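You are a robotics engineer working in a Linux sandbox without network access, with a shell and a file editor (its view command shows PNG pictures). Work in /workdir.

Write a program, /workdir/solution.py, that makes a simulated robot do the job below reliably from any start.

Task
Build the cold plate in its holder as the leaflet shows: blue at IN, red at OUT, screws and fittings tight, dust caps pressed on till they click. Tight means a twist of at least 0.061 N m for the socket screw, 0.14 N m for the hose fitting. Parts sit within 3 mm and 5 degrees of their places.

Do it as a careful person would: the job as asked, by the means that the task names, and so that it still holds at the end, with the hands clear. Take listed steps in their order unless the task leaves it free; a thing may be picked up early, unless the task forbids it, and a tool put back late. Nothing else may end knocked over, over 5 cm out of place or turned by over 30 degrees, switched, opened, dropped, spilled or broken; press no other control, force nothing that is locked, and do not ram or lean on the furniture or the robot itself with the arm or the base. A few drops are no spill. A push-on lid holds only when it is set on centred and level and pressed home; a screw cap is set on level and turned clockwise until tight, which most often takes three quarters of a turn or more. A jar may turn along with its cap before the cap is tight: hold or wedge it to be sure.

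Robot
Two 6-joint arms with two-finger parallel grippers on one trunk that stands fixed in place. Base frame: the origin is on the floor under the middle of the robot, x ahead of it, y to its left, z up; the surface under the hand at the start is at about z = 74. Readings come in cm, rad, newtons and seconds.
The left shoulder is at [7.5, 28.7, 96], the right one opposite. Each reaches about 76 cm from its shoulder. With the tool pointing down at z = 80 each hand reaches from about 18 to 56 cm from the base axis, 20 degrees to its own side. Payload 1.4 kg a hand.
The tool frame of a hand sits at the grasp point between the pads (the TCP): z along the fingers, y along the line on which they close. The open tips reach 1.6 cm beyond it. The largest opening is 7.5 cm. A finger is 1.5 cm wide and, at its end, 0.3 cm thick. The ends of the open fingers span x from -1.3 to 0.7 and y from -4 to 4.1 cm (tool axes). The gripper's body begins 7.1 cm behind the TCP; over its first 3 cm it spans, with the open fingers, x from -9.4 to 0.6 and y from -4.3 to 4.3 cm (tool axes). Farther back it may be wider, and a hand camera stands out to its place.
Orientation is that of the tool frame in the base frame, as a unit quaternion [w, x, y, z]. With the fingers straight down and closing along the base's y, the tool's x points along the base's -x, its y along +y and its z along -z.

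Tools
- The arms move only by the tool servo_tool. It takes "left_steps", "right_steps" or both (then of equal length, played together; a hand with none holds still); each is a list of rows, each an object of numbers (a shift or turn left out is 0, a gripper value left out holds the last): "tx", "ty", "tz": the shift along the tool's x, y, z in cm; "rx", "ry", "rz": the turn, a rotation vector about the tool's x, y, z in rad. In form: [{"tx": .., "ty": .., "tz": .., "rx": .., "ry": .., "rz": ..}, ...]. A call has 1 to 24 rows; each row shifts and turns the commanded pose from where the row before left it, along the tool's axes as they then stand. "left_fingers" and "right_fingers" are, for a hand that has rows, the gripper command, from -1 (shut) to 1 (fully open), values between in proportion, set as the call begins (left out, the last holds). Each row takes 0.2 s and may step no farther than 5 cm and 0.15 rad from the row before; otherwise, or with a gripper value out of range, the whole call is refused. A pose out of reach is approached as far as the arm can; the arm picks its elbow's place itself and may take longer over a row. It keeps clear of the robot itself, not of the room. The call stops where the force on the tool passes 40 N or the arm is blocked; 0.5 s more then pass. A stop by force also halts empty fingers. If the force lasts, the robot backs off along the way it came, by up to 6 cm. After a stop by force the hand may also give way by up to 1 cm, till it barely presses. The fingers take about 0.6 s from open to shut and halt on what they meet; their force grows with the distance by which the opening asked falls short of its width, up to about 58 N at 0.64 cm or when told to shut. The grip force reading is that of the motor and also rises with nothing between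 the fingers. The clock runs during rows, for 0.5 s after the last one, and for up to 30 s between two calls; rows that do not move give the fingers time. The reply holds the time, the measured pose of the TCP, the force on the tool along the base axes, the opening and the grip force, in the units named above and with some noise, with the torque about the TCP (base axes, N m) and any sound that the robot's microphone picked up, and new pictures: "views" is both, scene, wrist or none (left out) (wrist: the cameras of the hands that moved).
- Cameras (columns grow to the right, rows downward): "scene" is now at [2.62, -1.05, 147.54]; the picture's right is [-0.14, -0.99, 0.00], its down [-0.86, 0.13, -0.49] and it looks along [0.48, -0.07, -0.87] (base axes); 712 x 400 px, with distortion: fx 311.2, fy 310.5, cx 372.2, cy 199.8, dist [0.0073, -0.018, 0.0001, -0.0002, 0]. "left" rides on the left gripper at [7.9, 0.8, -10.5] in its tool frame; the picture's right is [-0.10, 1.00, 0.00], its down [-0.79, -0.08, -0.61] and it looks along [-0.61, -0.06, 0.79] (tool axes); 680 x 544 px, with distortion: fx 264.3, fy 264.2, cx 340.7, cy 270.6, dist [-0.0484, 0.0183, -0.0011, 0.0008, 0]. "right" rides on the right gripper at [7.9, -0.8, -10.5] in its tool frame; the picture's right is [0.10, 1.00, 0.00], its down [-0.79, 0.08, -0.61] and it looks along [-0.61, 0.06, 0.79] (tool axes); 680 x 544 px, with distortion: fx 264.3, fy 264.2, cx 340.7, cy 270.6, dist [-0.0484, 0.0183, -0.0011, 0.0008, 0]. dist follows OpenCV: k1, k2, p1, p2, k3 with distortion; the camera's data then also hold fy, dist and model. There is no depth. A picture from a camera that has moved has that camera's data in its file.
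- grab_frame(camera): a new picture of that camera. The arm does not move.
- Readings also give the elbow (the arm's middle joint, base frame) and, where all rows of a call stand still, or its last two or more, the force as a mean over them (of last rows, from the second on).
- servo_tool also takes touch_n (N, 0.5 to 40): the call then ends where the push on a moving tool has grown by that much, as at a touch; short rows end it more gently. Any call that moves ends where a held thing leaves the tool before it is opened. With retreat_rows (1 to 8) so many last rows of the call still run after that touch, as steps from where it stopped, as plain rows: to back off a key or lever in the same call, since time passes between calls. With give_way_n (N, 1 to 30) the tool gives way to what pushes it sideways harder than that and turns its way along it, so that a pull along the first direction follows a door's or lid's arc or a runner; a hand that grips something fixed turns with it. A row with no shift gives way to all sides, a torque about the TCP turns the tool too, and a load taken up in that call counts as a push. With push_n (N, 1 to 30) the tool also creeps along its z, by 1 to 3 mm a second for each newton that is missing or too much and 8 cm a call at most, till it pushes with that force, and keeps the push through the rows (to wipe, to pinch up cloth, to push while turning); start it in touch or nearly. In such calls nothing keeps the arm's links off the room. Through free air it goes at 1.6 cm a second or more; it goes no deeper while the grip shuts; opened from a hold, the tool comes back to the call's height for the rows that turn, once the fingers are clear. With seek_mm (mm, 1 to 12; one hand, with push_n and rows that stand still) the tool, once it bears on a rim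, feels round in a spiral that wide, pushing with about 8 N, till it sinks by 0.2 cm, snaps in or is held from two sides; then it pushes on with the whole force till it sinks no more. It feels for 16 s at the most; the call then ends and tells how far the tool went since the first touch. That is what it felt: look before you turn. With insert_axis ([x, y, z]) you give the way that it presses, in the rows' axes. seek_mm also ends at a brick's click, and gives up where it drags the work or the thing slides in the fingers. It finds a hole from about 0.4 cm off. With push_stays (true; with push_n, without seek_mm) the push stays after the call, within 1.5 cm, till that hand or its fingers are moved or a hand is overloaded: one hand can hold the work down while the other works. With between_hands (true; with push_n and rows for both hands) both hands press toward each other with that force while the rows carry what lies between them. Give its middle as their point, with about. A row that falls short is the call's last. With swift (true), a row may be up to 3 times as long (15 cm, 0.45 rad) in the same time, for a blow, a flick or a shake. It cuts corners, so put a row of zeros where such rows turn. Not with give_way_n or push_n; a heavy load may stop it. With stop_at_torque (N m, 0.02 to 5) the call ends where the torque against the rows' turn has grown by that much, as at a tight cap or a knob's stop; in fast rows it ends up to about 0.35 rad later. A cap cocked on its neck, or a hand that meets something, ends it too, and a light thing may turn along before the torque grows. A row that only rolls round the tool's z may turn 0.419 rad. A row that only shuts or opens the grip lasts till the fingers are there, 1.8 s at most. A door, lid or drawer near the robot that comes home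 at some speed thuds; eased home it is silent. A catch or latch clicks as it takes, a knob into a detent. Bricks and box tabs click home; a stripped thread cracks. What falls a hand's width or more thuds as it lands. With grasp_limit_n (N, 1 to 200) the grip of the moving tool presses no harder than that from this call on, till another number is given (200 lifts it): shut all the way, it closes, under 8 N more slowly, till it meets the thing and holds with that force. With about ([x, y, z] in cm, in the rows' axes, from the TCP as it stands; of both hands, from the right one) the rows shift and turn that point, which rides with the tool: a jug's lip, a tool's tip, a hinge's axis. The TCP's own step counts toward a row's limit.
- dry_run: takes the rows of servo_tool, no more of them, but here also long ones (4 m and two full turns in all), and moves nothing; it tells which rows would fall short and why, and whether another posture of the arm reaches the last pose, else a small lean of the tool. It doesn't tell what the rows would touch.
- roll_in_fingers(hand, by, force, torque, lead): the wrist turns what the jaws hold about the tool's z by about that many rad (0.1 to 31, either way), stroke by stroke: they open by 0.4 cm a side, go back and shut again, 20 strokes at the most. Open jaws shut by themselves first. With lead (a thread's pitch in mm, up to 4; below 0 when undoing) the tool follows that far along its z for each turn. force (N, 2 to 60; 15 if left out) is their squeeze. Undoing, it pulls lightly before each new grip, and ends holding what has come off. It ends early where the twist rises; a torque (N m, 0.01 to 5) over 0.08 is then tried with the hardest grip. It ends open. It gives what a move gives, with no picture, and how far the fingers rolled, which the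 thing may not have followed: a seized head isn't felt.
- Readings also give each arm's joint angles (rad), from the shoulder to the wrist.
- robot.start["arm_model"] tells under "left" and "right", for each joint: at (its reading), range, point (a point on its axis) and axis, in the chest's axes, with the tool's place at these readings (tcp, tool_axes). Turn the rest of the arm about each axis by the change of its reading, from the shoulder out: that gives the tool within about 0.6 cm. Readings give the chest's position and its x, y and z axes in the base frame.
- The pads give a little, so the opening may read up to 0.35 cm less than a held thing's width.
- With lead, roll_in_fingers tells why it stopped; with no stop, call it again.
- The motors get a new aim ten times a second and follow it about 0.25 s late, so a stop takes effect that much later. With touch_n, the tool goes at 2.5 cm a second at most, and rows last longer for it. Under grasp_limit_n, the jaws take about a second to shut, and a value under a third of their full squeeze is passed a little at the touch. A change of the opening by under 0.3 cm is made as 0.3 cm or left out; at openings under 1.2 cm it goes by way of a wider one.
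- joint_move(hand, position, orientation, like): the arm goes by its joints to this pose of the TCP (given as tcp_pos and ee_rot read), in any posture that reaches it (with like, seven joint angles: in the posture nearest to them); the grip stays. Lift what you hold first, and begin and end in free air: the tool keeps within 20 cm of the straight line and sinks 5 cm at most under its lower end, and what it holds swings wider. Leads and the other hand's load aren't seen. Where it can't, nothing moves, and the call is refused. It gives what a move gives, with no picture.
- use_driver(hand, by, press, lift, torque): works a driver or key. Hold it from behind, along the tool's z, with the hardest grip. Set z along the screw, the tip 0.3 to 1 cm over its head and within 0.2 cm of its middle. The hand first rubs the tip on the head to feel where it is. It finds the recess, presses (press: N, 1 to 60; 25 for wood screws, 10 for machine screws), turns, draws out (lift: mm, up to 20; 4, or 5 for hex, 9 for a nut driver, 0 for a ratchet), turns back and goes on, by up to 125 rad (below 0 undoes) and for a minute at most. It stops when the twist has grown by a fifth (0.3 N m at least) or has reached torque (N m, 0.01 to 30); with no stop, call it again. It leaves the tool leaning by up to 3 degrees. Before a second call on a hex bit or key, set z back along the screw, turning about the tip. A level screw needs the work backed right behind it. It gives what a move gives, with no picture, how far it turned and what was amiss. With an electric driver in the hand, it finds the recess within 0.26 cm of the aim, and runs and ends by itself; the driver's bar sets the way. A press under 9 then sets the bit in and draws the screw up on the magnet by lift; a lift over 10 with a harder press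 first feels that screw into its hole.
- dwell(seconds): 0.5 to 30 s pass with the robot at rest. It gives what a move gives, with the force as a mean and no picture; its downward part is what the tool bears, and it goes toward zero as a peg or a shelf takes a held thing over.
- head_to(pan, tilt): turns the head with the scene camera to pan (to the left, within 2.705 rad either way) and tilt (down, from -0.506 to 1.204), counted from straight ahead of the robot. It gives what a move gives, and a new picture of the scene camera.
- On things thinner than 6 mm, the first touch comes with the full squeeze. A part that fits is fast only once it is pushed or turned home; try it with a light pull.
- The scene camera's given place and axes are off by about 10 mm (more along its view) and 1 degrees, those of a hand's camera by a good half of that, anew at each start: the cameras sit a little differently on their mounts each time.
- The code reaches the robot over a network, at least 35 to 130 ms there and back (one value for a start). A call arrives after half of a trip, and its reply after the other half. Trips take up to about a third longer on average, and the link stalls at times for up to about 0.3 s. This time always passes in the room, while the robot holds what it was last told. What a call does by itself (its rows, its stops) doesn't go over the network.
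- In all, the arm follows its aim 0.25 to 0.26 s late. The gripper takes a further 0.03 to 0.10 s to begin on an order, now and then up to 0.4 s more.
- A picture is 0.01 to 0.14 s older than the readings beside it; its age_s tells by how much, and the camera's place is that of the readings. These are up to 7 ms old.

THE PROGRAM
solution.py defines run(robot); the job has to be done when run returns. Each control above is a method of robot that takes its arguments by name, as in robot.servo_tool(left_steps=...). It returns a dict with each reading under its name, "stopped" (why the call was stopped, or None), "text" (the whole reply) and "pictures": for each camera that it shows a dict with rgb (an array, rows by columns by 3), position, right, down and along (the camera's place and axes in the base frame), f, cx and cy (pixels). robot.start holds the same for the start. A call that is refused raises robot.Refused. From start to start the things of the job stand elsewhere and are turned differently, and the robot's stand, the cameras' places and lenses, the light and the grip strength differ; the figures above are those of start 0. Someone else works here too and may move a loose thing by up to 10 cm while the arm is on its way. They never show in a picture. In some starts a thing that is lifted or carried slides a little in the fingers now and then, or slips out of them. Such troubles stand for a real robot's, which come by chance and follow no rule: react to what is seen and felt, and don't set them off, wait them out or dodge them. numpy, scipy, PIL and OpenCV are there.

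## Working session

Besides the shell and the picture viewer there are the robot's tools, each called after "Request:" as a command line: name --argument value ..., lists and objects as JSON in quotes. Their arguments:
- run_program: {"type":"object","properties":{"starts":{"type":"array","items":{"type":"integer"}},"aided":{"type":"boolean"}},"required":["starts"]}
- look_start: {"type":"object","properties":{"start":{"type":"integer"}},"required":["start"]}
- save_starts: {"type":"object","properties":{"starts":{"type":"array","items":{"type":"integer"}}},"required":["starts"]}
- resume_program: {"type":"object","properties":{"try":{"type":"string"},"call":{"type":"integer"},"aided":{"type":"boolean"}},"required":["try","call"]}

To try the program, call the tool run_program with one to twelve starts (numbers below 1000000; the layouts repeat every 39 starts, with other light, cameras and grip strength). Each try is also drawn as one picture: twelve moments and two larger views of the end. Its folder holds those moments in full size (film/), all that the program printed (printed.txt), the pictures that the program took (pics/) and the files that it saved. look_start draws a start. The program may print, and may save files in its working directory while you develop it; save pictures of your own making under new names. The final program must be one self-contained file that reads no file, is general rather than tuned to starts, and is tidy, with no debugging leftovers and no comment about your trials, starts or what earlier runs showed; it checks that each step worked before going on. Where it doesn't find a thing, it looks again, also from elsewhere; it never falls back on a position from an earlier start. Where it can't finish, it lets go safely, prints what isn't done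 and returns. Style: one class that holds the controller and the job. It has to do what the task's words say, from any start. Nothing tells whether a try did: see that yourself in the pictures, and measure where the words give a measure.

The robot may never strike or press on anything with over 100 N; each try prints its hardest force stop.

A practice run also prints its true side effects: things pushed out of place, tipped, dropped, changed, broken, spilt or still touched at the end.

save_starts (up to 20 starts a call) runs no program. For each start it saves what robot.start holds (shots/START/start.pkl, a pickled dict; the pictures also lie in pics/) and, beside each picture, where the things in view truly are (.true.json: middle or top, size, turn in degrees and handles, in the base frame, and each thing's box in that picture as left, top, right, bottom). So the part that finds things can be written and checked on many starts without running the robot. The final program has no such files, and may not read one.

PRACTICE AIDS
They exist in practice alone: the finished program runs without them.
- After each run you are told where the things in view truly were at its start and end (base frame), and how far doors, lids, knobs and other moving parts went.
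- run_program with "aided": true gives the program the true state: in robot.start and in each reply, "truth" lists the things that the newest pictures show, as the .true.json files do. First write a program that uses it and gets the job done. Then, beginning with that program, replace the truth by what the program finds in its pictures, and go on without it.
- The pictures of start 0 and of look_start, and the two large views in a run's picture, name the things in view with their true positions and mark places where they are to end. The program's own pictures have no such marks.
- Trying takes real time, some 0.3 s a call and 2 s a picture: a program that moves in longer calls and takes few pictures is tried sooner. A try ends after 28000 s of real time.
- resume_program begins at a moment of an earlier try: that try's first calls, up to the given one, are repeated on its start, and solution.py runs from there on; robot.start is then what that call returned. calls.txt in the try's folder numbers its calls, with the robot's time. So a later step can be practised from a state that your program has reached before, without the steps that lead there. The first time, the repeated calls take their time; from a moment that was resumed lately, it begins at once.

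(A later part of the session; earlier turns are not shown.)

```bash
cd /workdir; cat src/70_job.py
```

```text
    # ---- mounting ----------------------------------------------------------------------------

    def mount(self, hand, seats):
        """Sets the held part into the handiest of the seats and lets go."""
        arm, shape, eyes = self.arms[hand], self.arms[hand].held.shape, [hand]
        around = self.surroundings(hand, close=True, alone=True)
        seat = max(seats, key=lambda T: self.handiness(arm.grip, handover(shape, T), around))
        hover = shifted(seat, shape.gate * EZ)
        self.travel(hand, shifted(hover, 2.8 * EZ) @ inverse(arm.grasp))
        self.slide(hand, shifted(hover, 1.2 * EZ) @ inverse(arm.grasp), 0.7)
        if self.witness(OTHER[hand], apply(hover, 0.3 * shape.height * EZ)):
            eyes.insert(0, OTHER[hand])
        for _ in range(4):
            self.line_up(hand, hover, eyes, shape.within)
            self.clicked = False
            if self.peck(hand, seat) if shape.snug else self.insert(hand, shifted(seat, shape.drop * EZ)):
                self.check_grasp(hand, *(self.anchor(eye, self.look(eye)) for eye in eyes))
                aside, above = misfit(arm.held, seat)
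                if self.clicked or max(aside, above - max(shape.drop, 0) - 0.11) < shape.slack:
                    return self.finish(hand, seat)
            self.slide(hand, shifted(hover, 0.8 * EZ) @ inverse(arm.grasp), 0.5, push=0)
        raise RuntimeError(f"the {arm.held.kind} does not go into its seat")

    def peck(self, hand, seat):
        """Sets a snug part down lightly, again and again with a bettered aim, until it lands in its pocket; tells if it has."""
        grasp, bias = self.arms[hand].grasp, -0.05 * EZ
        for _ in range(12):
            self.move(hand, self.descent(hand, shifted(seat, bias) @ inverse(grasp)), push=0)
            miss = offset(seat, self.tool(hand) @ grasp)[:3] - POCKET_DEPTH * EZ
            if norm(miss[:2]) < 0.06 and miss[2] < 0.06:
                self.sink(hand, 0.6)
                return True
            bias = bias - 0.4 * miss
        return False

    def insert(self, hand, goal):
        """Lets the held part down to its goal, working it in where it sticks; tells if it has come so far."""
        arm = self.arms[hand]
        T = goal @ inverse(arm.grasp)
        self.lower(hand, T[2, 3])
        for radius, push in arm.held.shape.circles:
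            if self.tool(hand)[2, 3] > T[2, 3] + 0.2:
                self.circle(hand, T, radius, push)
        return self.clicked or self.tool(hand)[2, 3] < T[2, 3] + 0.28

    def finish(self, hand, seat):
        """Lets go of a part in its seat. A cap is first pressed on till it clicks, a fin is pressed home afterwards."""
        thing = self.arms[hand].held
        if "cap" in thing.kind:
            self.let_go(hand)
            self.set_fingers(hand, 0, 40)
            self.press(hand, thing.shape.press)
            thing.T, thing.fitted = seat, self.clicked
        self.release(hand)
        if thing.kind == "fin":
            thing.T = seat
            self.press_home(hand, thing)

    def press_home(self, hand, thing):
        """Presses on a part's top with the fingertips, the hand in line with the arm and as upright as it can be."""
        point, self.clicked = apply(thing.T, thing.shape.height * EZ), False
        poses = [grip_pose(point, point[2], self.bearing(hand, point), lean) for lean in np.arange(0, 0.9, 0.05)]
        T = max(poses, key=lambda T: self.comfort(hand, T) - 10 * T[2, 2])
        self.park(OTHER[hand])
        self.travel(hand, shifted(T, 2 * EZ), 0.4)
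        self.anchor(hand, self.look(hand))
        self.settle(hand, shifted(T, 0.5 * EZ), 0.2, PINCH, 0)
        self.lower(hand, T[2, 3] - 0.2, 0.4)
        self.press(hand, thing.shape.press)
        self.slide(hand, shifted(T, 3.5 * EZ), 1.0)

    def gauge(self, thing, seat):
        """Measures from near how far a part is beside its seat and how far over it."""
        thing.T, spread = seat, (0.15, 0.15, 0.2, 0.04, 0.04, 0.04)
        views = self.close_views(thing, slope=0.7)
        guesses = [shifted(seat, rise * EZ) for rise in (0, 0.3, 0.6)]
        guesses.append(self.match(thing, views, guesses + perched_poses(thing), 2.8, spread).T)
        fits = [fit_pose(views, T, self.outline(thing, at=T), spread, (5, 3, 2, 2)) for T in guesses if views]
        fit = max(fits, key=lambda fit: fit.score + 0.08 * (fit is fits[0]), default=None)
        if not fit or fit.score < 0.45:
            return np.inf, np.inf
        thing.T = fit.T
        return misfit(thing, seat)

    def check_seat(self, thing, seats):
        """Counts the part in if it is seen to sit in one of the seats. A push fit that stands proud is first pressed again."""
        seat = min(seats, key=lambda T: norm(offset(thing.T, T)))
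        if thing.fitted or norm(seat[:3, 3] - thing.T[:3, 3]) > 2.5:
            return
        aside, above = self.gauge(thing, seat)
        if thing.shape.press and aside < 0.3 and above > thing.shape.slack:
            self.press_home(nearer_hand(middle(thing)), thing)
            aside, above = (0, 0) if self.clicked else self.gauge(thing, seat)
        thing.fitted = aside < 0.3 and above < thing.shape.slack
        if thing.fitted:
            thing.T = seat if thing.shape.profile else flat(*thing.T[:2, 3], seat[2, 3], yaw_of(thing.T[:3, 0]))

    # ---- tightening --------------------------------------------------------------------------

    def strokes(self, thing):
        """The hand and the tool poses of the handiest clockwise stroke round a screw or a fitting."""
        thread, point, options = THREADS[thing.kind], thing.T[:3, 3], []
        tips = self.known("manifold")[0].T[2, 3] + MANIFOLD_HEIGHT + thread.tips
        for hand, lean in itertools.product(HANDS, np.arange(-0.1, 1, 0.15)):
            around = self.surroundings(hand, True, thing, alone=True)
            poses = [grip_pose(point, tips, self.bearing(hand, point) + turn, lean) for turn in STROKE_STEP * np.arange(11, -12, -1)]
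            for free, run in itertools.groupby(poses, lambda T: self.ease(hand, T, thread.width + 1.3, around) > 2.4):
                run = list(run)
                if free and len(run) > 4:
                    options.append((len(run) - 12 * abs(lean - 0.2) + 3 * self.comfort(hand, np.array(run)).mean(), hand, run))
        if not options:
            raise RuntimeError(f"no hand has room to turn the {thing.kind}")
        return max(options, key=lambda option: option[0])[1:]

    def twisted(self, hand, thing):
        """Tells if the hand reads well more than the tight twist, beyond what it reads while the part runs free."""
        limit = np.clip(np.median(thing.twists), 0.04, 0.09) + 1.25 * THREADS[thing.kind].torque
        readings = [self.now[hand + "_ft_torque"][2]]
        while len(readings) < 3 and np.mean(readings) > limit - 0.015:
            readings.append(self.call("dwell", seconds=0.5)[hand + "_ft_torque"][2])
        return np.mean(readings) > limit

    def tighten(self, thing):
        """Turns a screw or a fitting down with the fingertips, the last of the way in short steps, until it twice feels tight."""
        thread, (hand, arc) = THREADS[thing.kind], self.strokes(thing)
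        opening, run_in, signs = thread.width + 1.1, 2 * math.pi * thread.turns - 0.5, 0
        self.park(OTHER[hand])
        self.travel(hand, shifted(arc[0], 3.5 * EZ), opening)
        self.anchor(hand, self.look(hand))
        for _ in range(int((max(run_in - thing.turned, 0) + 12) / STROKE_STEP / len(arc))):
            if norm(offset(self.tool(hand) @ pose(PINCH), arc[0] @ pose(PINCH))[:3] * (1, 1, 0.3)) > 0.17:
                self.settle(hand, shifted(arc[0], 0.1 * EZ), 0.1, PINCH, 0)
            self.lower(hand, arc[0][2, 3] + 0.07, 0.4)
            firm = thing.turned + STROKE_STEP * len(arc) > run_in
            if not -0.45 < self.set_fingers(hand, 0, 200 if firm else 30, thread.width - 0.1) - thread.width < 0.2:
                raise RuntimeError(f"the fingers have missed the {thing.kind}")
            done = 0
            while done < len(arc) - 1 and signs < 2:
                stop = min(done + max(2, int((run_in - thing.turned) / STROKE_STEP)), len(arc) - 1)
                stopped = self.move(hand, [self.solve(hand, T) for T in arc[done + 1:stop + 1]], push=0)["stopped"]
                stop = int(np.argmin([norm(offset(self.tool(hand), T)[3:]) for T in arc])) if stopped else stop
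                thing.turned, done = thing.turned + (stop - done) * STROKE_STEP, stop
                if stopped:
                    break
                if thing.turned < run_in:
                    thing.twists.append(self.now[hand + "_ft_torque"][2])
                else:
                    signs += self.twisted(hand, thing)
            if signs == 2:
                thing.T = shifted(thing.T, -thread.way * EZ)
                return self.release(hand, 1.1)
            self.set_fingers(hand, opening)
            self.move(hand, [self.solve(hand, T) for T in arc[done::-1]])
        raise RuntimeError(f"the {thing.kind} does not come tight")

    # ---- the job -----------------------------------------------------------------------------

    def recover(self):
        """After a mishap: lifts the hands off the work, and lays what one still holds on the table."""
        for hand, arm in self.arms.items():
            if self.tool(hand)[2, 3] < TABLE + 9:
                if not arm.held:
                    self.set_fingers(hand, self.opening(hand) + 0.6)
                self.move(hand, [self.raised(hand, self.tool(hand), self.tool(hand)[2, 3] + rise) for rise in (1, 2, 3)], push=0)
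        for hand, arm in self.arms.items():
            if arm.held:
                self.park(OTHER[hand])
                around = {hand: self.surroundings(hand)}
                place = self.detour(arm.held, [arm.grip], [], around, around)[1] if arm.held.shape.profile else None
                self.set_down(hand, arm.grip.origin if place is None else place)

    def put_aside(self, thing):
        """Moves a loose thing to a free part of the table; tells if there was a way to try."""
        grip, place = self.plan(thing, [])
        if grip and self.take(thing, grip):
            self.set_down(grip.hand, place)
        return grip is not None

    def loose(self):
        """All the parts that are still to be mounted, each measured where it lies now."""
        return [thing for kind in PARTS if not all(t.fitted for t in self.known(kind)) for thing in self.locate(kind)]

    def advance(self, kind, seats):
        """Does the next thing toward having such a part in a seat: clears the holder, makes room, regrips or mounts."""
        parts, loose = self.locate(kind), self.loose()
        for thing in loose:
            if thing not in parts and np.all(np.abs(apply(inverse(self.holder.T), middle(thing))[:2]) < (6, 9)):
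                if self.put_aside(thing):
                    return
        for thing in sorted(parts, key=lambda thing: thing is not self.workpiece):
            grip, place = self.plan(thing, [handover(thing.shape, seat) for seat in seats])
            if grip:
                self.workpiece = thing
                if self.take(thing, grip):
                    self.mount(grip.hand, seats) if place is None else self.set_down(grip.hand, place)
                return
            thing.sure = False
        neighbours = [(norm(middle(thing) - middle(part)), thing) for thing in loose for part in parts if thing not in parts]
        if not any(self.put_aside(thing) for _, thing in sorted(neighbours, key=lambda pair: pair[0])[:3]):
            raise RuntimeError(f"the {kind} is not to be " + ("reached" if parts else "found"))

    def install(self, kind, seat, ways=1):
        """Mounts a part of that kind in the seat, which takes it so many ways round, and gives the part."""
        seats, self.workpiece = [seat @ flat(0, 0, 0, 2 * math.pi * k / ways) for k in range(ways)], None
        for _ in range(12):
            self.attempt(self.advance, kind, seats)
            if self.workpiece in self.things:
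                self.attempt(self.check_seat, self.workpiece, seats)
                if self.workpiece.fitted:
                    return self.workpiece
        raise RuntimeError(f"the {kind} could not be mounted")

    def attempt(self, step, *arguments):
        """Tells if the step went through; after a mishap it leaves the hands empty and clear."""
        for action in [lambda: step(*arguments)] + [self.recover] * 3:
            try:
                action()
                return action != self.recover
            except (RuntimeError, self.robot.Refused) as mishap:
                print("Mishap:", mishap)
        raise RuntimeError("the hands cannot be freed")

    def prepare(self):
        """Learns the bench and the arms' errors."""
        for hand, arm in self.arms.items():
            self.park(hand)
            arm.errors, arm.sightings = ERROR_MEAN.copy(), []
        self.find_bench()
        for hand in HANDS:
            self.calibrate(hand)
            self.park(hand)

    def insist(self, step, *arguments):
        if not any(self.attempt(step, *arguments) for _ in range(4)):
            raise RuntimeError(f"the step '{step.__name__}' keeps failing")

    def build(self):
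        """Goes through the leaflet's steps in their order."""
        self.insist(self.prepare)
        base = self.install("base", self.holder.T @ flat(0, 0, HOLDER_HEIGHT, -math.pi / 2), 2)
        stack = base.T @ flat(0, 0, BASE_HEIGHT, math.pi * (base.T[:3, 0] @ self.holder.T[:3, 1] > 0))
        self.to_do.remove("base")
        for x in (2.1, -2.1):
            self.install("fin", stack @ pose((x, 0, -POCKET_DEPTH)), 2)
        self.to_do.remove("fins")
        self.install("gasket", stack, 2)
        self.to_do.remove("gasket")
        top = self.install("manifold", stack @ pose(GASKET_HEIGHT * EZ)).T @ pose(MANIFOLD_HEIGHT * EZ)
        self.to_do.remove("manifold")
        for screw in [self.install("screw", top @ pose((x, y, -SCREW_DEPTH)), ANY_WAY) for x, y in SCREW_HOLES]:
            self.insist(self.tighten, screw)
        self.to_do.remove("screws")
        for colour, x in PORTS.items():
            self.insist(self.tighten, self.install(f"{colour} fitting", top @ pose((x, 0, -FITTING_DEPTH)), ANY_WAY))
        self.to_do.remove("fittings")
        for colour in PORTS:
            self.install(f"{colour} cap", self.known(f"{colour} fitting")[0].T @ pose(CAP_SEAT * EZ), ANY_WAY)
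        self.to_do.remove("dust caps")

    def work(self):
        """Builds the cold plate as far as it can be built, and takes the hands away."""
        try:
            self.build()
        except (RuntimeError, self.robot.Refused) as trouble:
            print(f"Stopped because {trouble}. Not done: {', '.join(self.to_do)}.")
        with contextlib.suppress(RuntimeError):
            for hand in HANDS:
                self.attempt(self.park, hand)


def run(robot):
    Assembler(robot).work()
```

```bash
cd /workdir; cat src/30_parts.py src/40_motion.py
```

```text
# ----------------------------------------------------------------------------------------------
# The things on the bench. Each has its origin in the middle of its underside and z up when fitted.
# ----------------------------------------------------------------------------------------------

PLATE = (5.6, 2.8)
HOLDER_HEIGHT, BASE_HEIGHT, GASKET_HEIGHT, MANIFOLD_HEIGHT, FIN_HEIGHT = 0.8, 0.75, 0.2, 1.6, 1.25
POCKET_DEPTH, PIN_HEIGHT, SCREW_DEPTH, FITTING_DEPTH, CAP_SEAT = 0.25, 1.0, 1.85, 0.05, 1.5
SCREW_HOLES = ((4.8, 2.0), (-4.8, -2.0), (4.8, -2.0), (-4.8, 2.0))
RACKS = (((-5, -18), (1.7, 4.25), 1.15), ((-13, -18), (1.3, 5.8), 1.65))
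PORTS = {"blue": -2.4, "red": 2.4}
TINTS = {"blue": BLUE, "red": RED}
HUES = {"blue": (200, 250), "red": (340, 370)}
PARTS = {"gasket": 1, "manifold": 1, "base": 1, "fin": 2, "blue fitting": 1, "red fitting": 1, "blue cap": 1, "red cap": 1,
         "screw": 4}


def finger_outline(opening):
    lines = (((0.57, 0.285, 1.4), (0.57, 0.726, -1.1), EY), ((0.57, 0.861, -1.5), (0.57, 2.197, -4.7), EY),
             ((-0.585, 0.008, 1.4), (-1.77, 0.012, 0.1), -EY), ((-1.77, 0.012, 0.1), (-3.12, 0.1, -1.4), -EY),
             ((-3.12, 0.1, -1.4), (-4.73, 0.218, -3.1), -EY), ((0.5, 0.05, 1.55), (0.5, 0.25, 1.55), EZ))
    return np.vstack([line_edge((a + EY * opening / 2) * mirror, (b + EY * opening / 2) * mirror, out * mirror, DARK, 0.08, 0)
                      for a, b, out in lines for mirror in ((1, 1, 1), (1, -1, 1))])


def gripper_hulls(opening):
    """Convex pieces of the gripper, as corner points in the tool frame."""
    cuts = ((1.55, -0.6, 0, 0.28), (0.1, -1.8, 0, 0.52), (-1.4, -3.15, 0.1, 0.85), (-3.1, -4.8, 0.2, 1.55),
            (-5, -9.4, 0.2, 2.4), (-7.1, -9.4, 0, 3))
    hulls = [[(x, s * (opening / 2 + y), z) for z, back, inner, outer in pair for x in (back, 0.57) for y in (inner, outer)]
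             for pair in itertools.pairwise(cuts) for s in (1, -1)]
    return hulls + [list(itertools.product((-9.4, 0.6), (-5, 5), (-6.3, -10)))]


def holder_outline(eye):
    top = HOLDER_HEIGHT
    edges = [patch_edge((0, 0, top - 0.14), (5.23, 8.22), YELLOW), patch_edge((-4.31, 2.4, top), (0.615, 1.4), BLUE),
             patch_edge((-4.31, -2.4, top), (0.615, 1.4), RED)]
    return np.vstack(edges + [ring_edge((x, y, top + 0.18), 0.125, DARK, 8) for x in (4.5, -4.5) for y in (7.5, -7.5)])


def bench_outline(eye):
    """The holder together with the dark racks beside it, which still show where glare washes the holder out."""
    edges = [holder_outline(eye)]
    for centre, (x, y), height in RACKS:
        for n, a, b in list(sides((x, y)))[:2]:
            lift = np.r_[centre, height * ((eye[:2] - centre) @ n[:2] < x)]
            edges.append(line_edge(a + lift, b + lift, n, DARK, 0.15))
    return np.vstack(edges)


def leaflet_outline(eye):
    """The board leans back from the front edge of its foot; the foot's other edges show from behind."""
    board = np.array([(-9.65, 21, 0), (-9.65, -21, 0), (4.4, -21, 26.3), (4.4, 21, 26.3)])
    edges = [line_edge(a, b, unit(a + b - 2 * board.mean(0)), BRIGHT if eye[0] < 0 else ANY, 1)
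             for a, b in zip(board, np.roll(board, -1, 0))]
    foot = [line_edge(a, b, n, BRIGHT, 1) for n, a, b in sides((9.65, 21)) if n[0] >= 0]
    return np.vstack(edges if eye[0] < 0 else edges[1:] + foot)


def hole_edges(height, radius, tint):
    return [ring_edge((x, y, height), radius, tint, 12) for x, y in SCREW_HOLES]


def base_outline(eye):
    edges = [patch_edge(BASE_HEIGHT * EZ, PLATE, ANY)] + hole_edges(BASE_HEIGHT, 0.21, DARK)
    for x, (n, a, b) in itertools.product((2.1, -2.1), sides((1.62, 1.32))):
        centre = np.array([x, 0, BASE_HEIGHT])
        if unit(eye - centre) @ n < -0.4:
            edges.append(line_edge(a + centre, b + centre, n, DARK))
    return np.vstack(edges)


def fin_outline(eye):
    edges = [patch_edge(FIN_HEIGHT * EZ, (1.6, 1.3), ANY, 0.12)]
    for n, a, b in sides((1.6, 1.3)):
        if (eye - a) @ n > 0:
            edges.append(line_edge(a + 0.03 * EZ, b + 0.03 * EZ, n, ANY))
            for corner, out in ((a, a - b), (b, b - a)):
                if (eye - corner) @ out < 0:
                    edges.append(line_edge(corner, corner + FIN_HEIGHT * EZ, unit(corner), ANY))
    return np.vstack(edges)


def gasket_outline(eye):
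    """Where an outer wall of the gasket shows, the green ends at that wall's foot."""
    hollow = np.negative(GREEN)
    outer = patch_edge(GASKET_HEIGHT * EZ, PLATE, GREEN)
    outer[np.sum((eye - outer[:, :3]) * outer[:, 6:9], 1) > 0, 2] = 0.03
    holes = hole_edges(GASKET_HEIGHT, 0.26, hollow) + [ring_edge((x, 0, GASKET_HEIGHT), 0.21, hollow, 12) for x in (4.9, -4.9)]
    return np.vstack(holes + [outer, patch_edge(GASKET_HEIGHT * EZ, (3.95, 1.46), hollow)])


def manifold_outline(eye):
    top = MANIFOLD_HEIGHT
    edges = hole_edges(top, 0.25, DARK) + [ring_edge((x, 0, top), 0.19, DARK, 12) for x in (4.9, -4.9)]
    edges += [line_edge(a + top * EZ, b + top * EZ, n, ANY if (eye - a) @ n > 0 else DARK) for n, a, b in sides(PLATE)]
    for colour, x in PORTS.items():
        edges += [ring_edge((x, 0, top + 0.02), 1.52, TINTS[colour], 24), ring_edge((x, 0, top), 0.65, DARK),
                  ring_edge((x, 0, top + 0.02), 1.11, np.negative(TINTS[colour]), 24)]
    return np.vstack(edges)


def brightness(view, T, points):
    return sample(view.image, project(view, apply(T, points))).max(1)


def screw_telltale(view, T):
    """From -1 to 1, how well the picture bears out the way round that a screw lies: its head shines."""
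    head, tip = (np.percentile(brightness(view, T, box_hulls([block((0.3, 0.3), z + 0.4, foot=z)], 0)[0]), 90) for z in (2.25, 0.1))
    return np.clip(3 * (head - tip) / (head + tip + 0.05), -1, 1)


def cap_telltale(view, T):
    """From -1 to 1, how well the picture bears out the way round that a cap lies: its mouth is dark."""
    facing = unit(apply(inverse(T), view.T[:3, 3]) - EZ)[2]
    inner, rim = (np.median(brightness(view, T, ring_edge(2 * EZ * (facing > 0), r, ANY)[:, :3])) for r in (0.2, 0.56))
    return np.clip(8 * (inner / (rim + 0.01) - 0.8), -1, 1) * np.clip(2.5 * facing, -1, 1) ** 3


def block(half, height, centre=(0, 0), foot=0.0):
    return pose((*centre, (foot + height) / 2)), (*half, (height - foot) / 2)


def box_hulls(boxes, margin):
    lattice = np.array(list(itertools.product((1, 0.5, 0, -0.5, -1), repeat=3)))
    return [apply(frame, lattice * np.add(half, margin)) for frame, half in boxes]


HANDLING = {"telltale": None, "drop": 0, "within": 0.06, "circles": (), "snug": False, "press": 0}


def flat_shape(outline, half, height, *extras, **handling):
    return SimpleNamespace(outline=outline, half=half, height=height, profile=None, boxes=[block(half, height), *extras],
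                           **{**HANDLING, **handling})


def turned_shape(*profile, marks=(), **handling):
    """Marks are rings on the top, each a radius and a colour direction."""
    height = profile[-1][2]

    def outline(eye):
        rings = [ring_edge(height * EZ, radius, tint, 20) for radius, tint in marks if unit(eye - height * EZ)[2] > 0.5]
        return np.vstack([turned_outline(profile, eye)] + rings)
    return SimpleNamespace(outline=outline, height=height, profile=profile, half=(max(row[1] for row in profile),) * 2,
                           boxes=[block((0.9 * max(r0, r1),) * 2, z1, foot=z0) for z0, r0, z1, r1, _ in profile],
                           **{**HANDLING, **handling})


# Handling: the squeeze (N); how high the fingertips are on the standing part; where along its axis they
# take the lying part, the best place first; its tilt and its middle's height at rest on its side.
# Mounting, as heights over the seat: where it is lined up (gate), where it is let go (drop) and how far
# off it may be seen to end (slack). Where it sticks it is worked in by circles of a radius and a force each.
# A push fit is pressed home with a force (press).
SHAPES = {
    "holder": flat_shape(holder_outline, (5.2, 8.2), HOLDER_HEIGHT,
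                         *(block((0.55, 0.6), HOLDER_HEIGHT + 0.55, (x, y)) for x in (2.65, -2.65) for y in (5.4, -5.4))),
    "bench": flat_shape(bench_outline, (5.2, 8.2), HOLDER_HEIGHT),
    "leaflet": SimpleNamespace(outline=leaflet_outline, half=(9.65, 21), height=0, profile=None, telltale=None, boxes=[
        block((9.65, 21), 0.3), (pose((-2.6, 0, 13.2), rot(0.49 * EY)), (0.8, 21.5, 15.5)),
        (pose((1.6, 0, 8), rot(-0.4 * EY)), (4.5, 15, 13))]),
    "base": flat_shape(base_outline, PLATE, BASE_HEIGHT,
                       *(block((0.2, 0.2), BASE_HEIGHT + PIN_HEIGHT, (x, 0)) for x in (4.9, -4.9)),
                       hues=(10, 44), squeeze=50, tips=0.08, gate=0.75, slack=0.35, circles=((0.2, 2), (0.4, 2))),
    "fin": flat_shape(fin_outline, (1.6, 1.3), FIN_HEIGHT, hues=(10, 44), squeeze=25, tips=0.42, gate=0.7, within=0.15,
                      slack=0.15, snug=True, press=22),
    "gasket": flat_shape(gasket_outline, PLATE, GASKET_HEIGHT, hues=(100, 160), squeeze=6, tips=-0.3,
                         gate=1.15, drop=0.45, slack=0.35, circles=((0.1, 1), (0.2, 2))),
    "manifold": flat_shape(manifold_outline, PLATE, MANIFOLD_HEIGHT, hues=(200, 370), squeeze=40, tips=0.3,
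                           gate=1.0, slack=0.5, circles=((0.2, 2), (0.4, 2))),
    "screw": turned_shape((0, 0.17, 0.1, 0.25, ANY), (0.1, 0.25, 2.2, 0.25, ANY), (2.2, 0.425, 2.7, 0.425, ANY),
                          marks=((0.41, BRIGHT), (0.22, DARK)), hues=None, telltale=screw_telltale, squeeze=30, tips=1.95,
                          waists=(2.45, 1.4, 0.6), rest=1.49, side_height=0.33, gate=2.1, drop=1.25, slack=0.4),
    **{f"{colour} fitting": turned_shape((0, 0.62, 0.45, 0.62, ANY), (0.45, 1.09, 1.5, 1.09, tint), (1.5, 0.45, 3.2, 0.45, ANY),
                                         hues=HUES[colour], squeeze=30, tips=1.9, waists=(2.75, 1.0),
                                         rest=math.pi / 2, side_height=1.09, gate=0.3, drop=-0.1, slack=0.25,
                                         circles=((0.2, 1),))
       for colour, tint in TINTS.items()},
    **{f"{colour} cap": turned_shape((0, 0.7, 1.85, 0.7, tint), (1.85, 0.7, 2.0, 0.55, tint),
                                     hues=HUES[colour], telltale=cap_telltale, squeeze=15, tips=0.9, waists=(1.45,),
                                     rest=math.pi / 2, side_height=0.7, gate=1.95, drop=0.5, slack=0.15,
                                     circles=((0.1, 2), (0.2, 3), (0.3, 4)), press=30)
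       for colour, tint in TINTS.items()},
}

# Threads: the twist that counts as tight (N m), the turns and the way down to there (cm), the width that the
# fingers turn it by, and how high over the manifold their tips stay.
THREADS = {"screw": SimpleNamespace(torque=0.061, turns=4.0, way=0.34, width=0.85, tips=0.1),
           **{f"{colour} fitting": SimpleNamespace(torque=0.14, turns=3.0, way=0.4, width=2.15, tips=0.25) for colour in TINTS}}

# What is bolted to the bench round the holder: the gasket's stand, two racks and the driver in its block.
FIXTURES = [block((3.3, 0.45), 1.7, (-12, y)) for y in (15, 21)] + [
    box for centre, (x, y), height in (((-12, 18), (1.6, 4.5), 1.2), *RACKS, ((-3.5, -32), (1.9, 1.9), 13.6))
    for box in (block((x, y), height, centre), block((x, y + 1.3), 0.2, centre))]
RACK_HOLES = [(-13, -18 + y) for y in (-4.5, -1.5, 1.5, 4.5)] + [(-5, -16), (-5, -20)]
GASKET_STAND, BENCH_STEP = 1.7, 0.25
BENCH = np.stack(np.meshgrid(np.arange(-21, 24, BENCH_STEP), np.arange(-44, 52, BENCH_STEP), 0), -1)[:, :, 0]
# Of these things only some pieces have colours like a part's.
COLOURED = {"holder": [block((0.6, 3.8), 0.9, (-4.3, 0))], "fixtures": FIXTURES[-2:], "screw": [],
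            "leaflet": SHAPES["leaflet"].boxes[1:2]}


def make_thing(kind, T, boxes=None):
    """A thing on the bench, sure once its pose is measured from near; the mark makes it equal to itself alone."""
    shape = SHAPES.get(kind)
    return SimpleNamespace(mark=object(), kind=kind, T=T, shape=shape, boxes=boxes or shape.boxes, fitted=False, sure=False,
                           turned=0.0, twists=[0.05])


def middle(thing):
    return apply(thing.T, EZ * thing.shape.height / 2)


def standing(thing):
    return thing.T[2, 2] > 0.9


def misfit(thing, seat):
    """How far a part is beside its seat and how far over it, at its worst corner or along its axis."""
    shape = thing.shape
    points = np.outer((0.25, 0.6), EZ * shape.height) if shape.profile else corners(shape.half)
    gaps = apply(thing.T, points) - apply(seat, points)
    return norm(gaps[:, :2]).max(), gaps[:, 2].max()


def lying(centre, heading, tilt, height):
    """The pose of a turned part round that centre, its top tipped by tilt toward the heading."""
    return pose(centre, rot(EZ * heading) @ rot(EY * tilt)) @ pose(-EZ * height / 2)


def grip_pose(point, tip_height, heading, lean):
    """The tool pose with the pinch over the point and the fingers' lowest corner at that height."""
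    R = attitude(heading, lean)
    pinch = R @ (np.clip(0.6 * lean, -0.45, 0.35), 0, 1.25)
    drop = 1.55 * math.cos(lean) + 0.58 * abs(math.sin(lean))
    return pose((point[0] - pinch[0], point[1] - pinch[1], tip_height + drop), R)


def grip_ways(thing):
    """The ways to take a thing as it lies. Those with a flaw will only do for laying it elsewhere."""
    T, shape = thing.T, thing.shape
    if shape.profile:
        widths = [2 * next(r for _, r, top, _, _ in shape.profile if top > z) for z in shape.waists]
        if standing(thing):
            point = apply(T, EZ * shape.waists[0])
            return [SimpleNamespace(point=point, tips=point[2] + shape.tips - shape.waists[0], heading=heading,
                                    width=widths[0], flaw=0, skew=0) for heading in np.arange(-2.4, 2.5, 0.3)]
        along = yaw_of(T[:3, 2])
        floor = T[2, 3] + min(z * T[2, 2] - r * norm(T[2, :2]) for row in shape.profile for z, r in (row[:2], row[2:4]))
        holds = [(apply(T, EZ * z), 0, width, 0.2 * k) for k, (z, width) in enumerate(zip(shape.waists, widths))]
        holds = [(point, max(point[2] - depth, floor), turn, width, flaw + 2 * (0.55 - depth)) for depth in (0.55, 0.2)
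                 for point, turn, width, flaw in holds + [(middle(thing), 1, shape.height, 0.6)]]
    else:
        along, tips = yaw_of(T[:3, 0]), T[2, 3] + shape.tips
        holds = [(T[:3, 3], tips, turn, 2 * shape.half[1 - turn], 0) for turn in (0, 1) if shape.half[1 - turn] < 3]
    return [SimpleNamespace(point=point, tips=tips, heading=along + (turn + back) * math.pi / 2 + skew, width=width,
                            flaw=flaw + 6 * abs(skew), skew=abs(skew))
            for point, tips, turn, width, flaw in holds for back in (0, 2) for skew in (0, 0.18, -0.18, 0.36, -0.36)]


def resting_poses(thing):
    """The poses in which a thing stays put on the table, at the base frame's origin."""
    shape = thing.shape
    if not shape.profile:
< truncated lines 264-292 >
...ith a thing that is meant for that seat."""
    return seat if shape.press else shifted(seat, shape.drop * EZ)


def squared_up(thing, grasp):
    """The pose that a thing takes in the tool frame as the jaws close on it from that one."""
    across = grasp[1, :3] * (1, 1, 0) if thing.shape.profile and abs(grasp[1, 2]) < 0.7 else np.round(grasp[1, :3])
    grasp = turned_about(grasp, PINCH, np.cross(grasp[:3, :3] @ unit(across), EY))
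    return shifted(grasp, -EY * apply(grasp, EZ * thing.shape.height / 2))


# ----------------------------------------------------------------------------------------------
# The controller and the job
# ----------------------------------------------------------------------------------------------

STIFFNESS = np.array([8000.0, 8000.0, 8000.0, 4000.0, 1000.0, 1000.0])
FRICTION_BAND = np.array([0.0075, 0.014, 0.009, 0.008, 0.007, 0.006])
SWING_PLAY = 0.0025
STROKE_STEP = 0.135
ANY_WAY = 24


class Assembler:
    """Moves the arms, finds the parts and builds the cold plate."""

    def __init__(self, robot):
        self.robot = robot
        self.now = dict(robot.start)
        self.things = []
        self.holder = self.workpiece = None
        self.clicked = False
        self.to_do = ["base", "fins", "gasket", "manifold", "screws", "fittings", "dust caps"]
        self.arms = {hand: SimpleNamespace(
            aim=self.motors(hand), swing=self.motors(hand)[0], way=np.ones(6), sag=np.zeros(6), band=FRICTION_BAND.copy(),
            errors=ERROR_MEAN.copy(), sightings=[], drift=np.eye(4), held=None, grip=None, grasp=None, tried=[])
            for hand in HANDS}

    # ---- readings ----------------------------------------------------------------------------

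    def call(self, control, **arguments):
        reply = getattr(self.robot, control)(**arguments)
        self.now.update(reply)
        self.clicked = self.clicked or any(sound in str(reply.get("heard")) for sound in ("snap", "click"))
        return reply

    def motors(self, hand):
        """The motors' angles, made to agree with the tool position, which is read more finely."""
        T = pose(self.now[hand + "_tcp_pos"], Rotation.from_quat(np.roll(self.now[hand + "_ee_rot"], -1)).as_matrix())
        q = np.delete(self.now[hand + "_joint angles"], 2)
        J = jacobian(hand, q) * np.array([[100], [100], [100], [1000], [1000], [1000]])
        miss = offset(forward(hand, q), T) * (100, 100, 100, 1000, 1000, 1000)
        return q + np.linalg.solve(J.T @ J + 1e6 * np.eye(6), J.T @ miss)

    def joints(self, hand):
        """The joint angles; the first joint follows its motor only once its play is taken up."""
        arm, q = self.arms[hand], self.motors(hand)
        q[0] = arm.swing = np.clip(arm.swing, q[0] - SWING_PLAY, q[0] + SWING_PLAY)
        return q

    def tool(self, hand, q=None):
        arm = self.arms[hand]
        return arm.drift @ true_tool(hand, self.joints(hand) if q is None else q, arm.errors)[0]

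    def opening(self, hand):
        return self.now[hand + "_grip_width"]

    def solve(self, hand, T):
        """The joint readings at which the true tool stands at T."""
        arm = self.arms[hand]
        T = inverse(arm.drift) @ T
        q = joints_for(hand, T) - arm.errors[:6]
        for _ in range(2):
            slopes = true_tool(hand, np.clip(q, JOINT_LOW, JOINT_HIGH), arm.errors)[1]
            q = joints_for(hand, nudged(T, -slopes[:, 6:] @ arm.errors[6:])) - arm.errors[:6]
        return q

    # ---- motion ------------------------------------------------------------------------------

    def drive(self, hand, aims, pace=3.0, **options):
        """Sends the commanded joint angles through the aims, by pace cm a row at most."""
        arm, path = self.arms[hand], [self.arms[hand].aim]
        for aim in aims:
            probes = [forward(hand, q) for q in np.linspace(path[-1], aim, 7)]
            steps = 6 * np.array([offset(A, B) for A, B in itertools.pairwise(probes)])
            count = int(max(norm(steps[:, :3]).max() / pace, norm(steps[:, 3:]).max() / 0.144)) + 1
            path += list(np.linspace(path[-1], aim, count + 1)[1:])
        for first in range(0, len(path) - 1, 24):
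            part = path[first:first + 25]
            steps = [inverse(forward(hand, a)) @ forward(hand, b) for a, b in itertools.pairwise(part)]
            rows = [dict(zip(("tx", "ty", "tz", "rx", "ry", "rz"), offset(np.eye(4), D).tolist())) for D in steps]
            reply = self.call("servo_tool", **{hand + "_steps": rows}, **options)
            arm.aim = part[-1]
            if reply["stopped"]:
                arm.aim = self.joints(hand)
                break
        if arm.held and ("left the tool" in str(reply["stopped"]) or self.opening(hand) < 0.3 * arm.grip.width):
            raise RuntimeError(f"the {self.let_go(hand).kind} has slipped out of the fingers")
        return reply

    def reset_aim(self, hand):
        """Makes the commanded pose the present one, for the robot alters it unannounced where a row falls short."""
        self.arms[hand].aim, self.arms[hand].sag = self.motors(hand), np.zeros(6)
        with contextlib.suppress(self.robot.Refused):
            self.call("joint_move", hand=hand, position=self.now[hand + "_tcp_pos"], orientation=self.now[hand + "_ee_rot"],
                      like=self.now[hand + "_joint angles"])

    def move(self, hand, path, pace=3.0, push=None, **options):
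        """Takes the joints along a path, leading each by the lag that its friction is known to cause.

        With push (N) the tool is in touch with something, and the soft joints are wound up to press down so hard.
        """
        arm, aims = self.arms[hand], []
        last, aim, moved = self.joints(hand), arm.aim, np.zeros(6, bool)
        for q in path:
            turning = (q - last) * arm.way < -0.0008
            moving = turning | ((q - last) * arm.way > 0.0003) | (push is not None)
            arm.swing = last[0] if turning[0] else arm.swing
            arm.way = np.where(turning, -arm.way, arm.way)
            aim = np.where(moving, q + arm.sag + arm.band * arm.way, aim)
            last, moved = np.where(moving, q, last), moved | moving
            aims.append(np.clip(aim - (push or 0) * jacobian(hand, q)[2] / STIFFNESS, JOINT_LOW - 0.05, JOINT_HIGH + 0.05))
        reply = self.drive(hand, aims, pace, **options)
        if push is None and not reply["stopped"]:
            short = np.clip(last - self.joints(hand), -0.03, 0.03) * moved
            arm.sag = np.clip(arm.sag + 0.5 * short, -0.05, 0.05)
            arm.band = np.clip(arm.band + 0.1 * short * arm.way, 0.6 * FRICTION_BAND, 1.3 * FRICTION_BAND)
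        return reply

    def slide(self, hand, T, pace=1.5, **options):
        """Moves the tool to T in a straight line."""
        start = self.tool(hand)
        step = offset(start, T)
        count = int(max(norm(step[:3]) / (0.8 * pace), norm(step[3:]) / 0.11)) + 1
        path = [self.solve(hand, nudged(start, step * k / count)) for k in range(1, count + 1)]
        return self.move(hand, path, max(pace, 3.0), **options)

    def descent(self, hand, T):
        """The joint path of a short stroke down to T, which every joint begins from the same side each time."""
        path = [self.solve(hand, shifted(T, height * EZ)) for height in (0.6, 0.3, 0)]
        return [path[0] - 0.005 * np.where(np.abs(path[2] - path[0]) > 0.0006, np.sign(path[2] - path[0]), 1)] + path

    def settle(self, hand, T, within=0.06, point=(0.0, 0.0, 0.0), span=3.0):
        """Comes down to T again and again, until a point of the tool lands within so many cm of its place.

        A turn about the vertical counts with the lever span.
        """
        path = self.descent(hand, T)
        for attempt in range(10):
            if attempt % 3 == 0 and np.abs(self.arms[hand].sag).max() > 0.035:
                self.reset_aim(hand)
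            self.move(hand, path)
            miss = offset(self.tool(hand) @ pose(point), T @ pose(point))
            if norm(miss * (1, 1, 0.3, 1, 1, span)) < within * (1 + 0.1 * attempt):
                return True
        return False

    def sink(self, hand, depth):
        """Goes on straight down from where the tool has come to rest, leaving the friction of its joints as it is."""
        arm, T = self.arms[hand], self.tool(hand)
        lead = arm.aim - self.solve(hand, T)
        self.drive(hand, [self.solve(hand, shifted(T, -d * EZ)) + lead for d in np.linspace(0, depth, int(depth / 0.2) + 2)[1:]])

    def set_fingers(self, hand, opening, force=200, width=0.0):
        """Opens the fingers so wide, or shuts them with a limited force on a width, and gives the opening reached."""
        order = {hand + "_fingers": float(np.clip(opening / 3.75 - 1, -1, 1)), "grasp_limit_n": force}
        for _ in range(4):
            before = self.opening(hand)
            self.drive(hand, [self.arms[hand].aim] * 2, **order)
            if min(abs(self.opening(hand) - before), abs(self.opening(hand) - opening - width) - 0.15) < 0.04:
                break
        return self.opening(hand)

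    # ---- keeping clear -----------------------------------------------------------------------

    def balls(self, hand, q, T, opening):
        arm = self.arms[hand]
        local = hand_balls(hand, opening)
        return np.vstack([np.c_[apply(T, local[:, :3]), local[:, 3]],
                          arm_balls(hand, q + arm.errors[:6]) + np.r_[arm.errors[6:9], 0]])

    def surroundings(self, hand, close=False, without=None, alone=False):
        """What a hand has to keep off. In close work its fingers may come near the plates; alone, the other arm is away.

        If the other hand holds a part, it needs room to let that down.
        """
        gone = [arm.held for arm in self.arms.values()] + [without]
        boxes = [(thing.T @ frame, half, close and thing.fitted and not thing.shape.profile)
                 for thing in self.things if thing not in gone for frame, half in thing.boxes]
        boxes += [(shifted(frame, self.arms[hand].errors[6:9]), half, False) for frame, half in ROBOT_BOXES]
        frames, halves, spared = map(np.array, zip(*boxes))
        other = OTHER[hand]
        balls = self.balls(other, self.joints(other), self.tool(other), self.opening(other))
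        if self.arms[other].held:
            balls = np.vstack([balls, balls[FINGER_BALLS:] - (0, 0, 2.5, 0)])
        return SimpleNamespace(frames=frames, halves=halves, spared=spared, balls=balls[:0] if alone else balls)

    def clearance(self, hand, T, opening, around, q=None):
        """The least gap (cm) round the hand with the tool at T; below zero where the arm cannot stand so."""
        q = self.solve(hand, T) if q is None else q
        if joint_room(q) < 0:
            return joint_room(q) - 10
        balls = self.balls(hand, q, T, opening)
        gaps = box_gaps(balls, around.frames, around.halves)
        gaps[around.spared, :FINGER_BALLS] = np.inf
        between = norm(balls[:, None, :3] - around.balls[:, :3]) - balls[:, 3:] - around.balls[:, 3]
        return min(gaps.min(), between.min(initial=99) - 2.5, (balls[TIP_BALLS:, 2] - balls[TIP_BALLS:, 3]).min() - TABLE)

    def risk(self, hand, path, opening, around):
        """By how much hand and load fall short of a safe margin along the joint path; near its ends less will do."""
        arm = self.arms[hand]

        def gap(q):
            T = self.tool(hand, q)
            least = self.clearance(hand, T, opening, around, np.clip(q, JOINT_LOW, JOINT_HIGH))
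            if not arm.held:
                return least
            load = apply(T @ arm.grasp, np.vstack(box_hulls(arm.held.boxes, 0)))
            return min(least, load[:, 2].min() - TABLE, box_gaps(np.c_[load, np.zeros(len(load))], around.frames, around.halves).min())
        probes = np.vstack([np.linspace(a, b, int(np.abs(b - a).max() / 0.05) + 2) for a, b in itertools.pairwise(path)])
        gaps, way = np.array([gap(q) for q in probes]), np.r_[0, np.cumsum(norm(np.diff(probes, axis=0)))]
        margins = np.minimum(gaps[0] + 6 * way, gaps[-1] + 6 * (way[-1] - way)) - 0.2
        return np.max(np.minimum(margins, 4) - gaps) if gaps.min() > min(margins.min(), 0.1) else np.inf

    def raised(self, hand, T, height):
        """Joints for a pose over T at that height, drawn toward the shoulder where the reach is short."""
        inward = unit((6 - T[0, 3], 30 * SIDE[hand] - T[1, 3], 0))
        lift = max(height - T[2, 3], 0)
        options = [self.solve(hand, shifted(T, lift * (EZ + k * inward))) for k in (0, 0.25, -0.25, 0.5)]
        return np.clip(max(options, key=lambda q: min(joint_room(q), 0)), JOINT_LOW, JOINT_HIGH)

    def route(self, hand, T, opening):
        """A joint path to T and its risk: over the top of everything but no higher than need be, backing off first if it has to."""
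        self.arms[hand].drift = np.eye(4)
        start, here, goal, around = self.joints(hand), self.tool(hand), self.solve(hand, T), self.surroundings(hand)
        exits = [here] + [shifted(here, 8 * way) for way in (-here[:3, 2], SIDE[hand] * EY + 0.3 * EZ, 0.3 * EZ - EX)]
        best, least = None, np.inf
        for first in exits if joint_room(goal) > -0.08 else ():
            up, down = [] if first is here else [self.raised(hand, first, 0)], [goal]
            for height in TABLE + np.array([6, 9, 13, 18, 24, 30]):
                up += [self.raised(hand, first, height)] * bool(first[2, 3] < height - 0.5)
                down += [self.raised(hand, T, height)] * bool(T[2, 3] < height - 0.5)
                risk = self.risk(hand, [start] + up + down[::-1], opening, around)
                if risk < least - 0.3:
                    best, least = up + down[::-1], risk
                if least <= 0.3:
                    return best, least
        return best, least

    def travel(self, hand, T, opening=None):
        """Takes the tool to T by the safest route, the more slowly the less room there is."""
        arm, options = self.arms[hand], {hand + "_fingers": min(opening / 3.75 - 1, 1.0)} if opening else {}
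        for _ in range(2):
            path, risk = self.route(hand, T, opening or self.opening(hand))
            if not path or self.move(hand, path, 2.0 if risk > 1 else 3.0 if arm.held else 4.0, **options)["stopped"]:
                break
            if np.abs(arm.aim - self.motors(hand)).max() > 0.05:
                self.reset_aim(hand)
            if norm(offset(self.tool(hand), self.tool(hand, path[-1])) * (1, 1, 1, 10, 10, 10)) < 2.5:
                return
        raise RuntimeError(f"the {hand} arm has no free way to {T[:3, 3].round(1)}")

    def park(self, hand):
        s = SIDE[hand]
        T = pose((22, 45 * s, 102), attitude(0.7 * s, 0.35))
        if norm(offset(self.tool(hand), T)) > 4:
            self.travel(hand, T)

    def bearing(self, hand, point):
        return math.atan2(point[1] - 30 * SIDE[hand], point[0] - 6)
```

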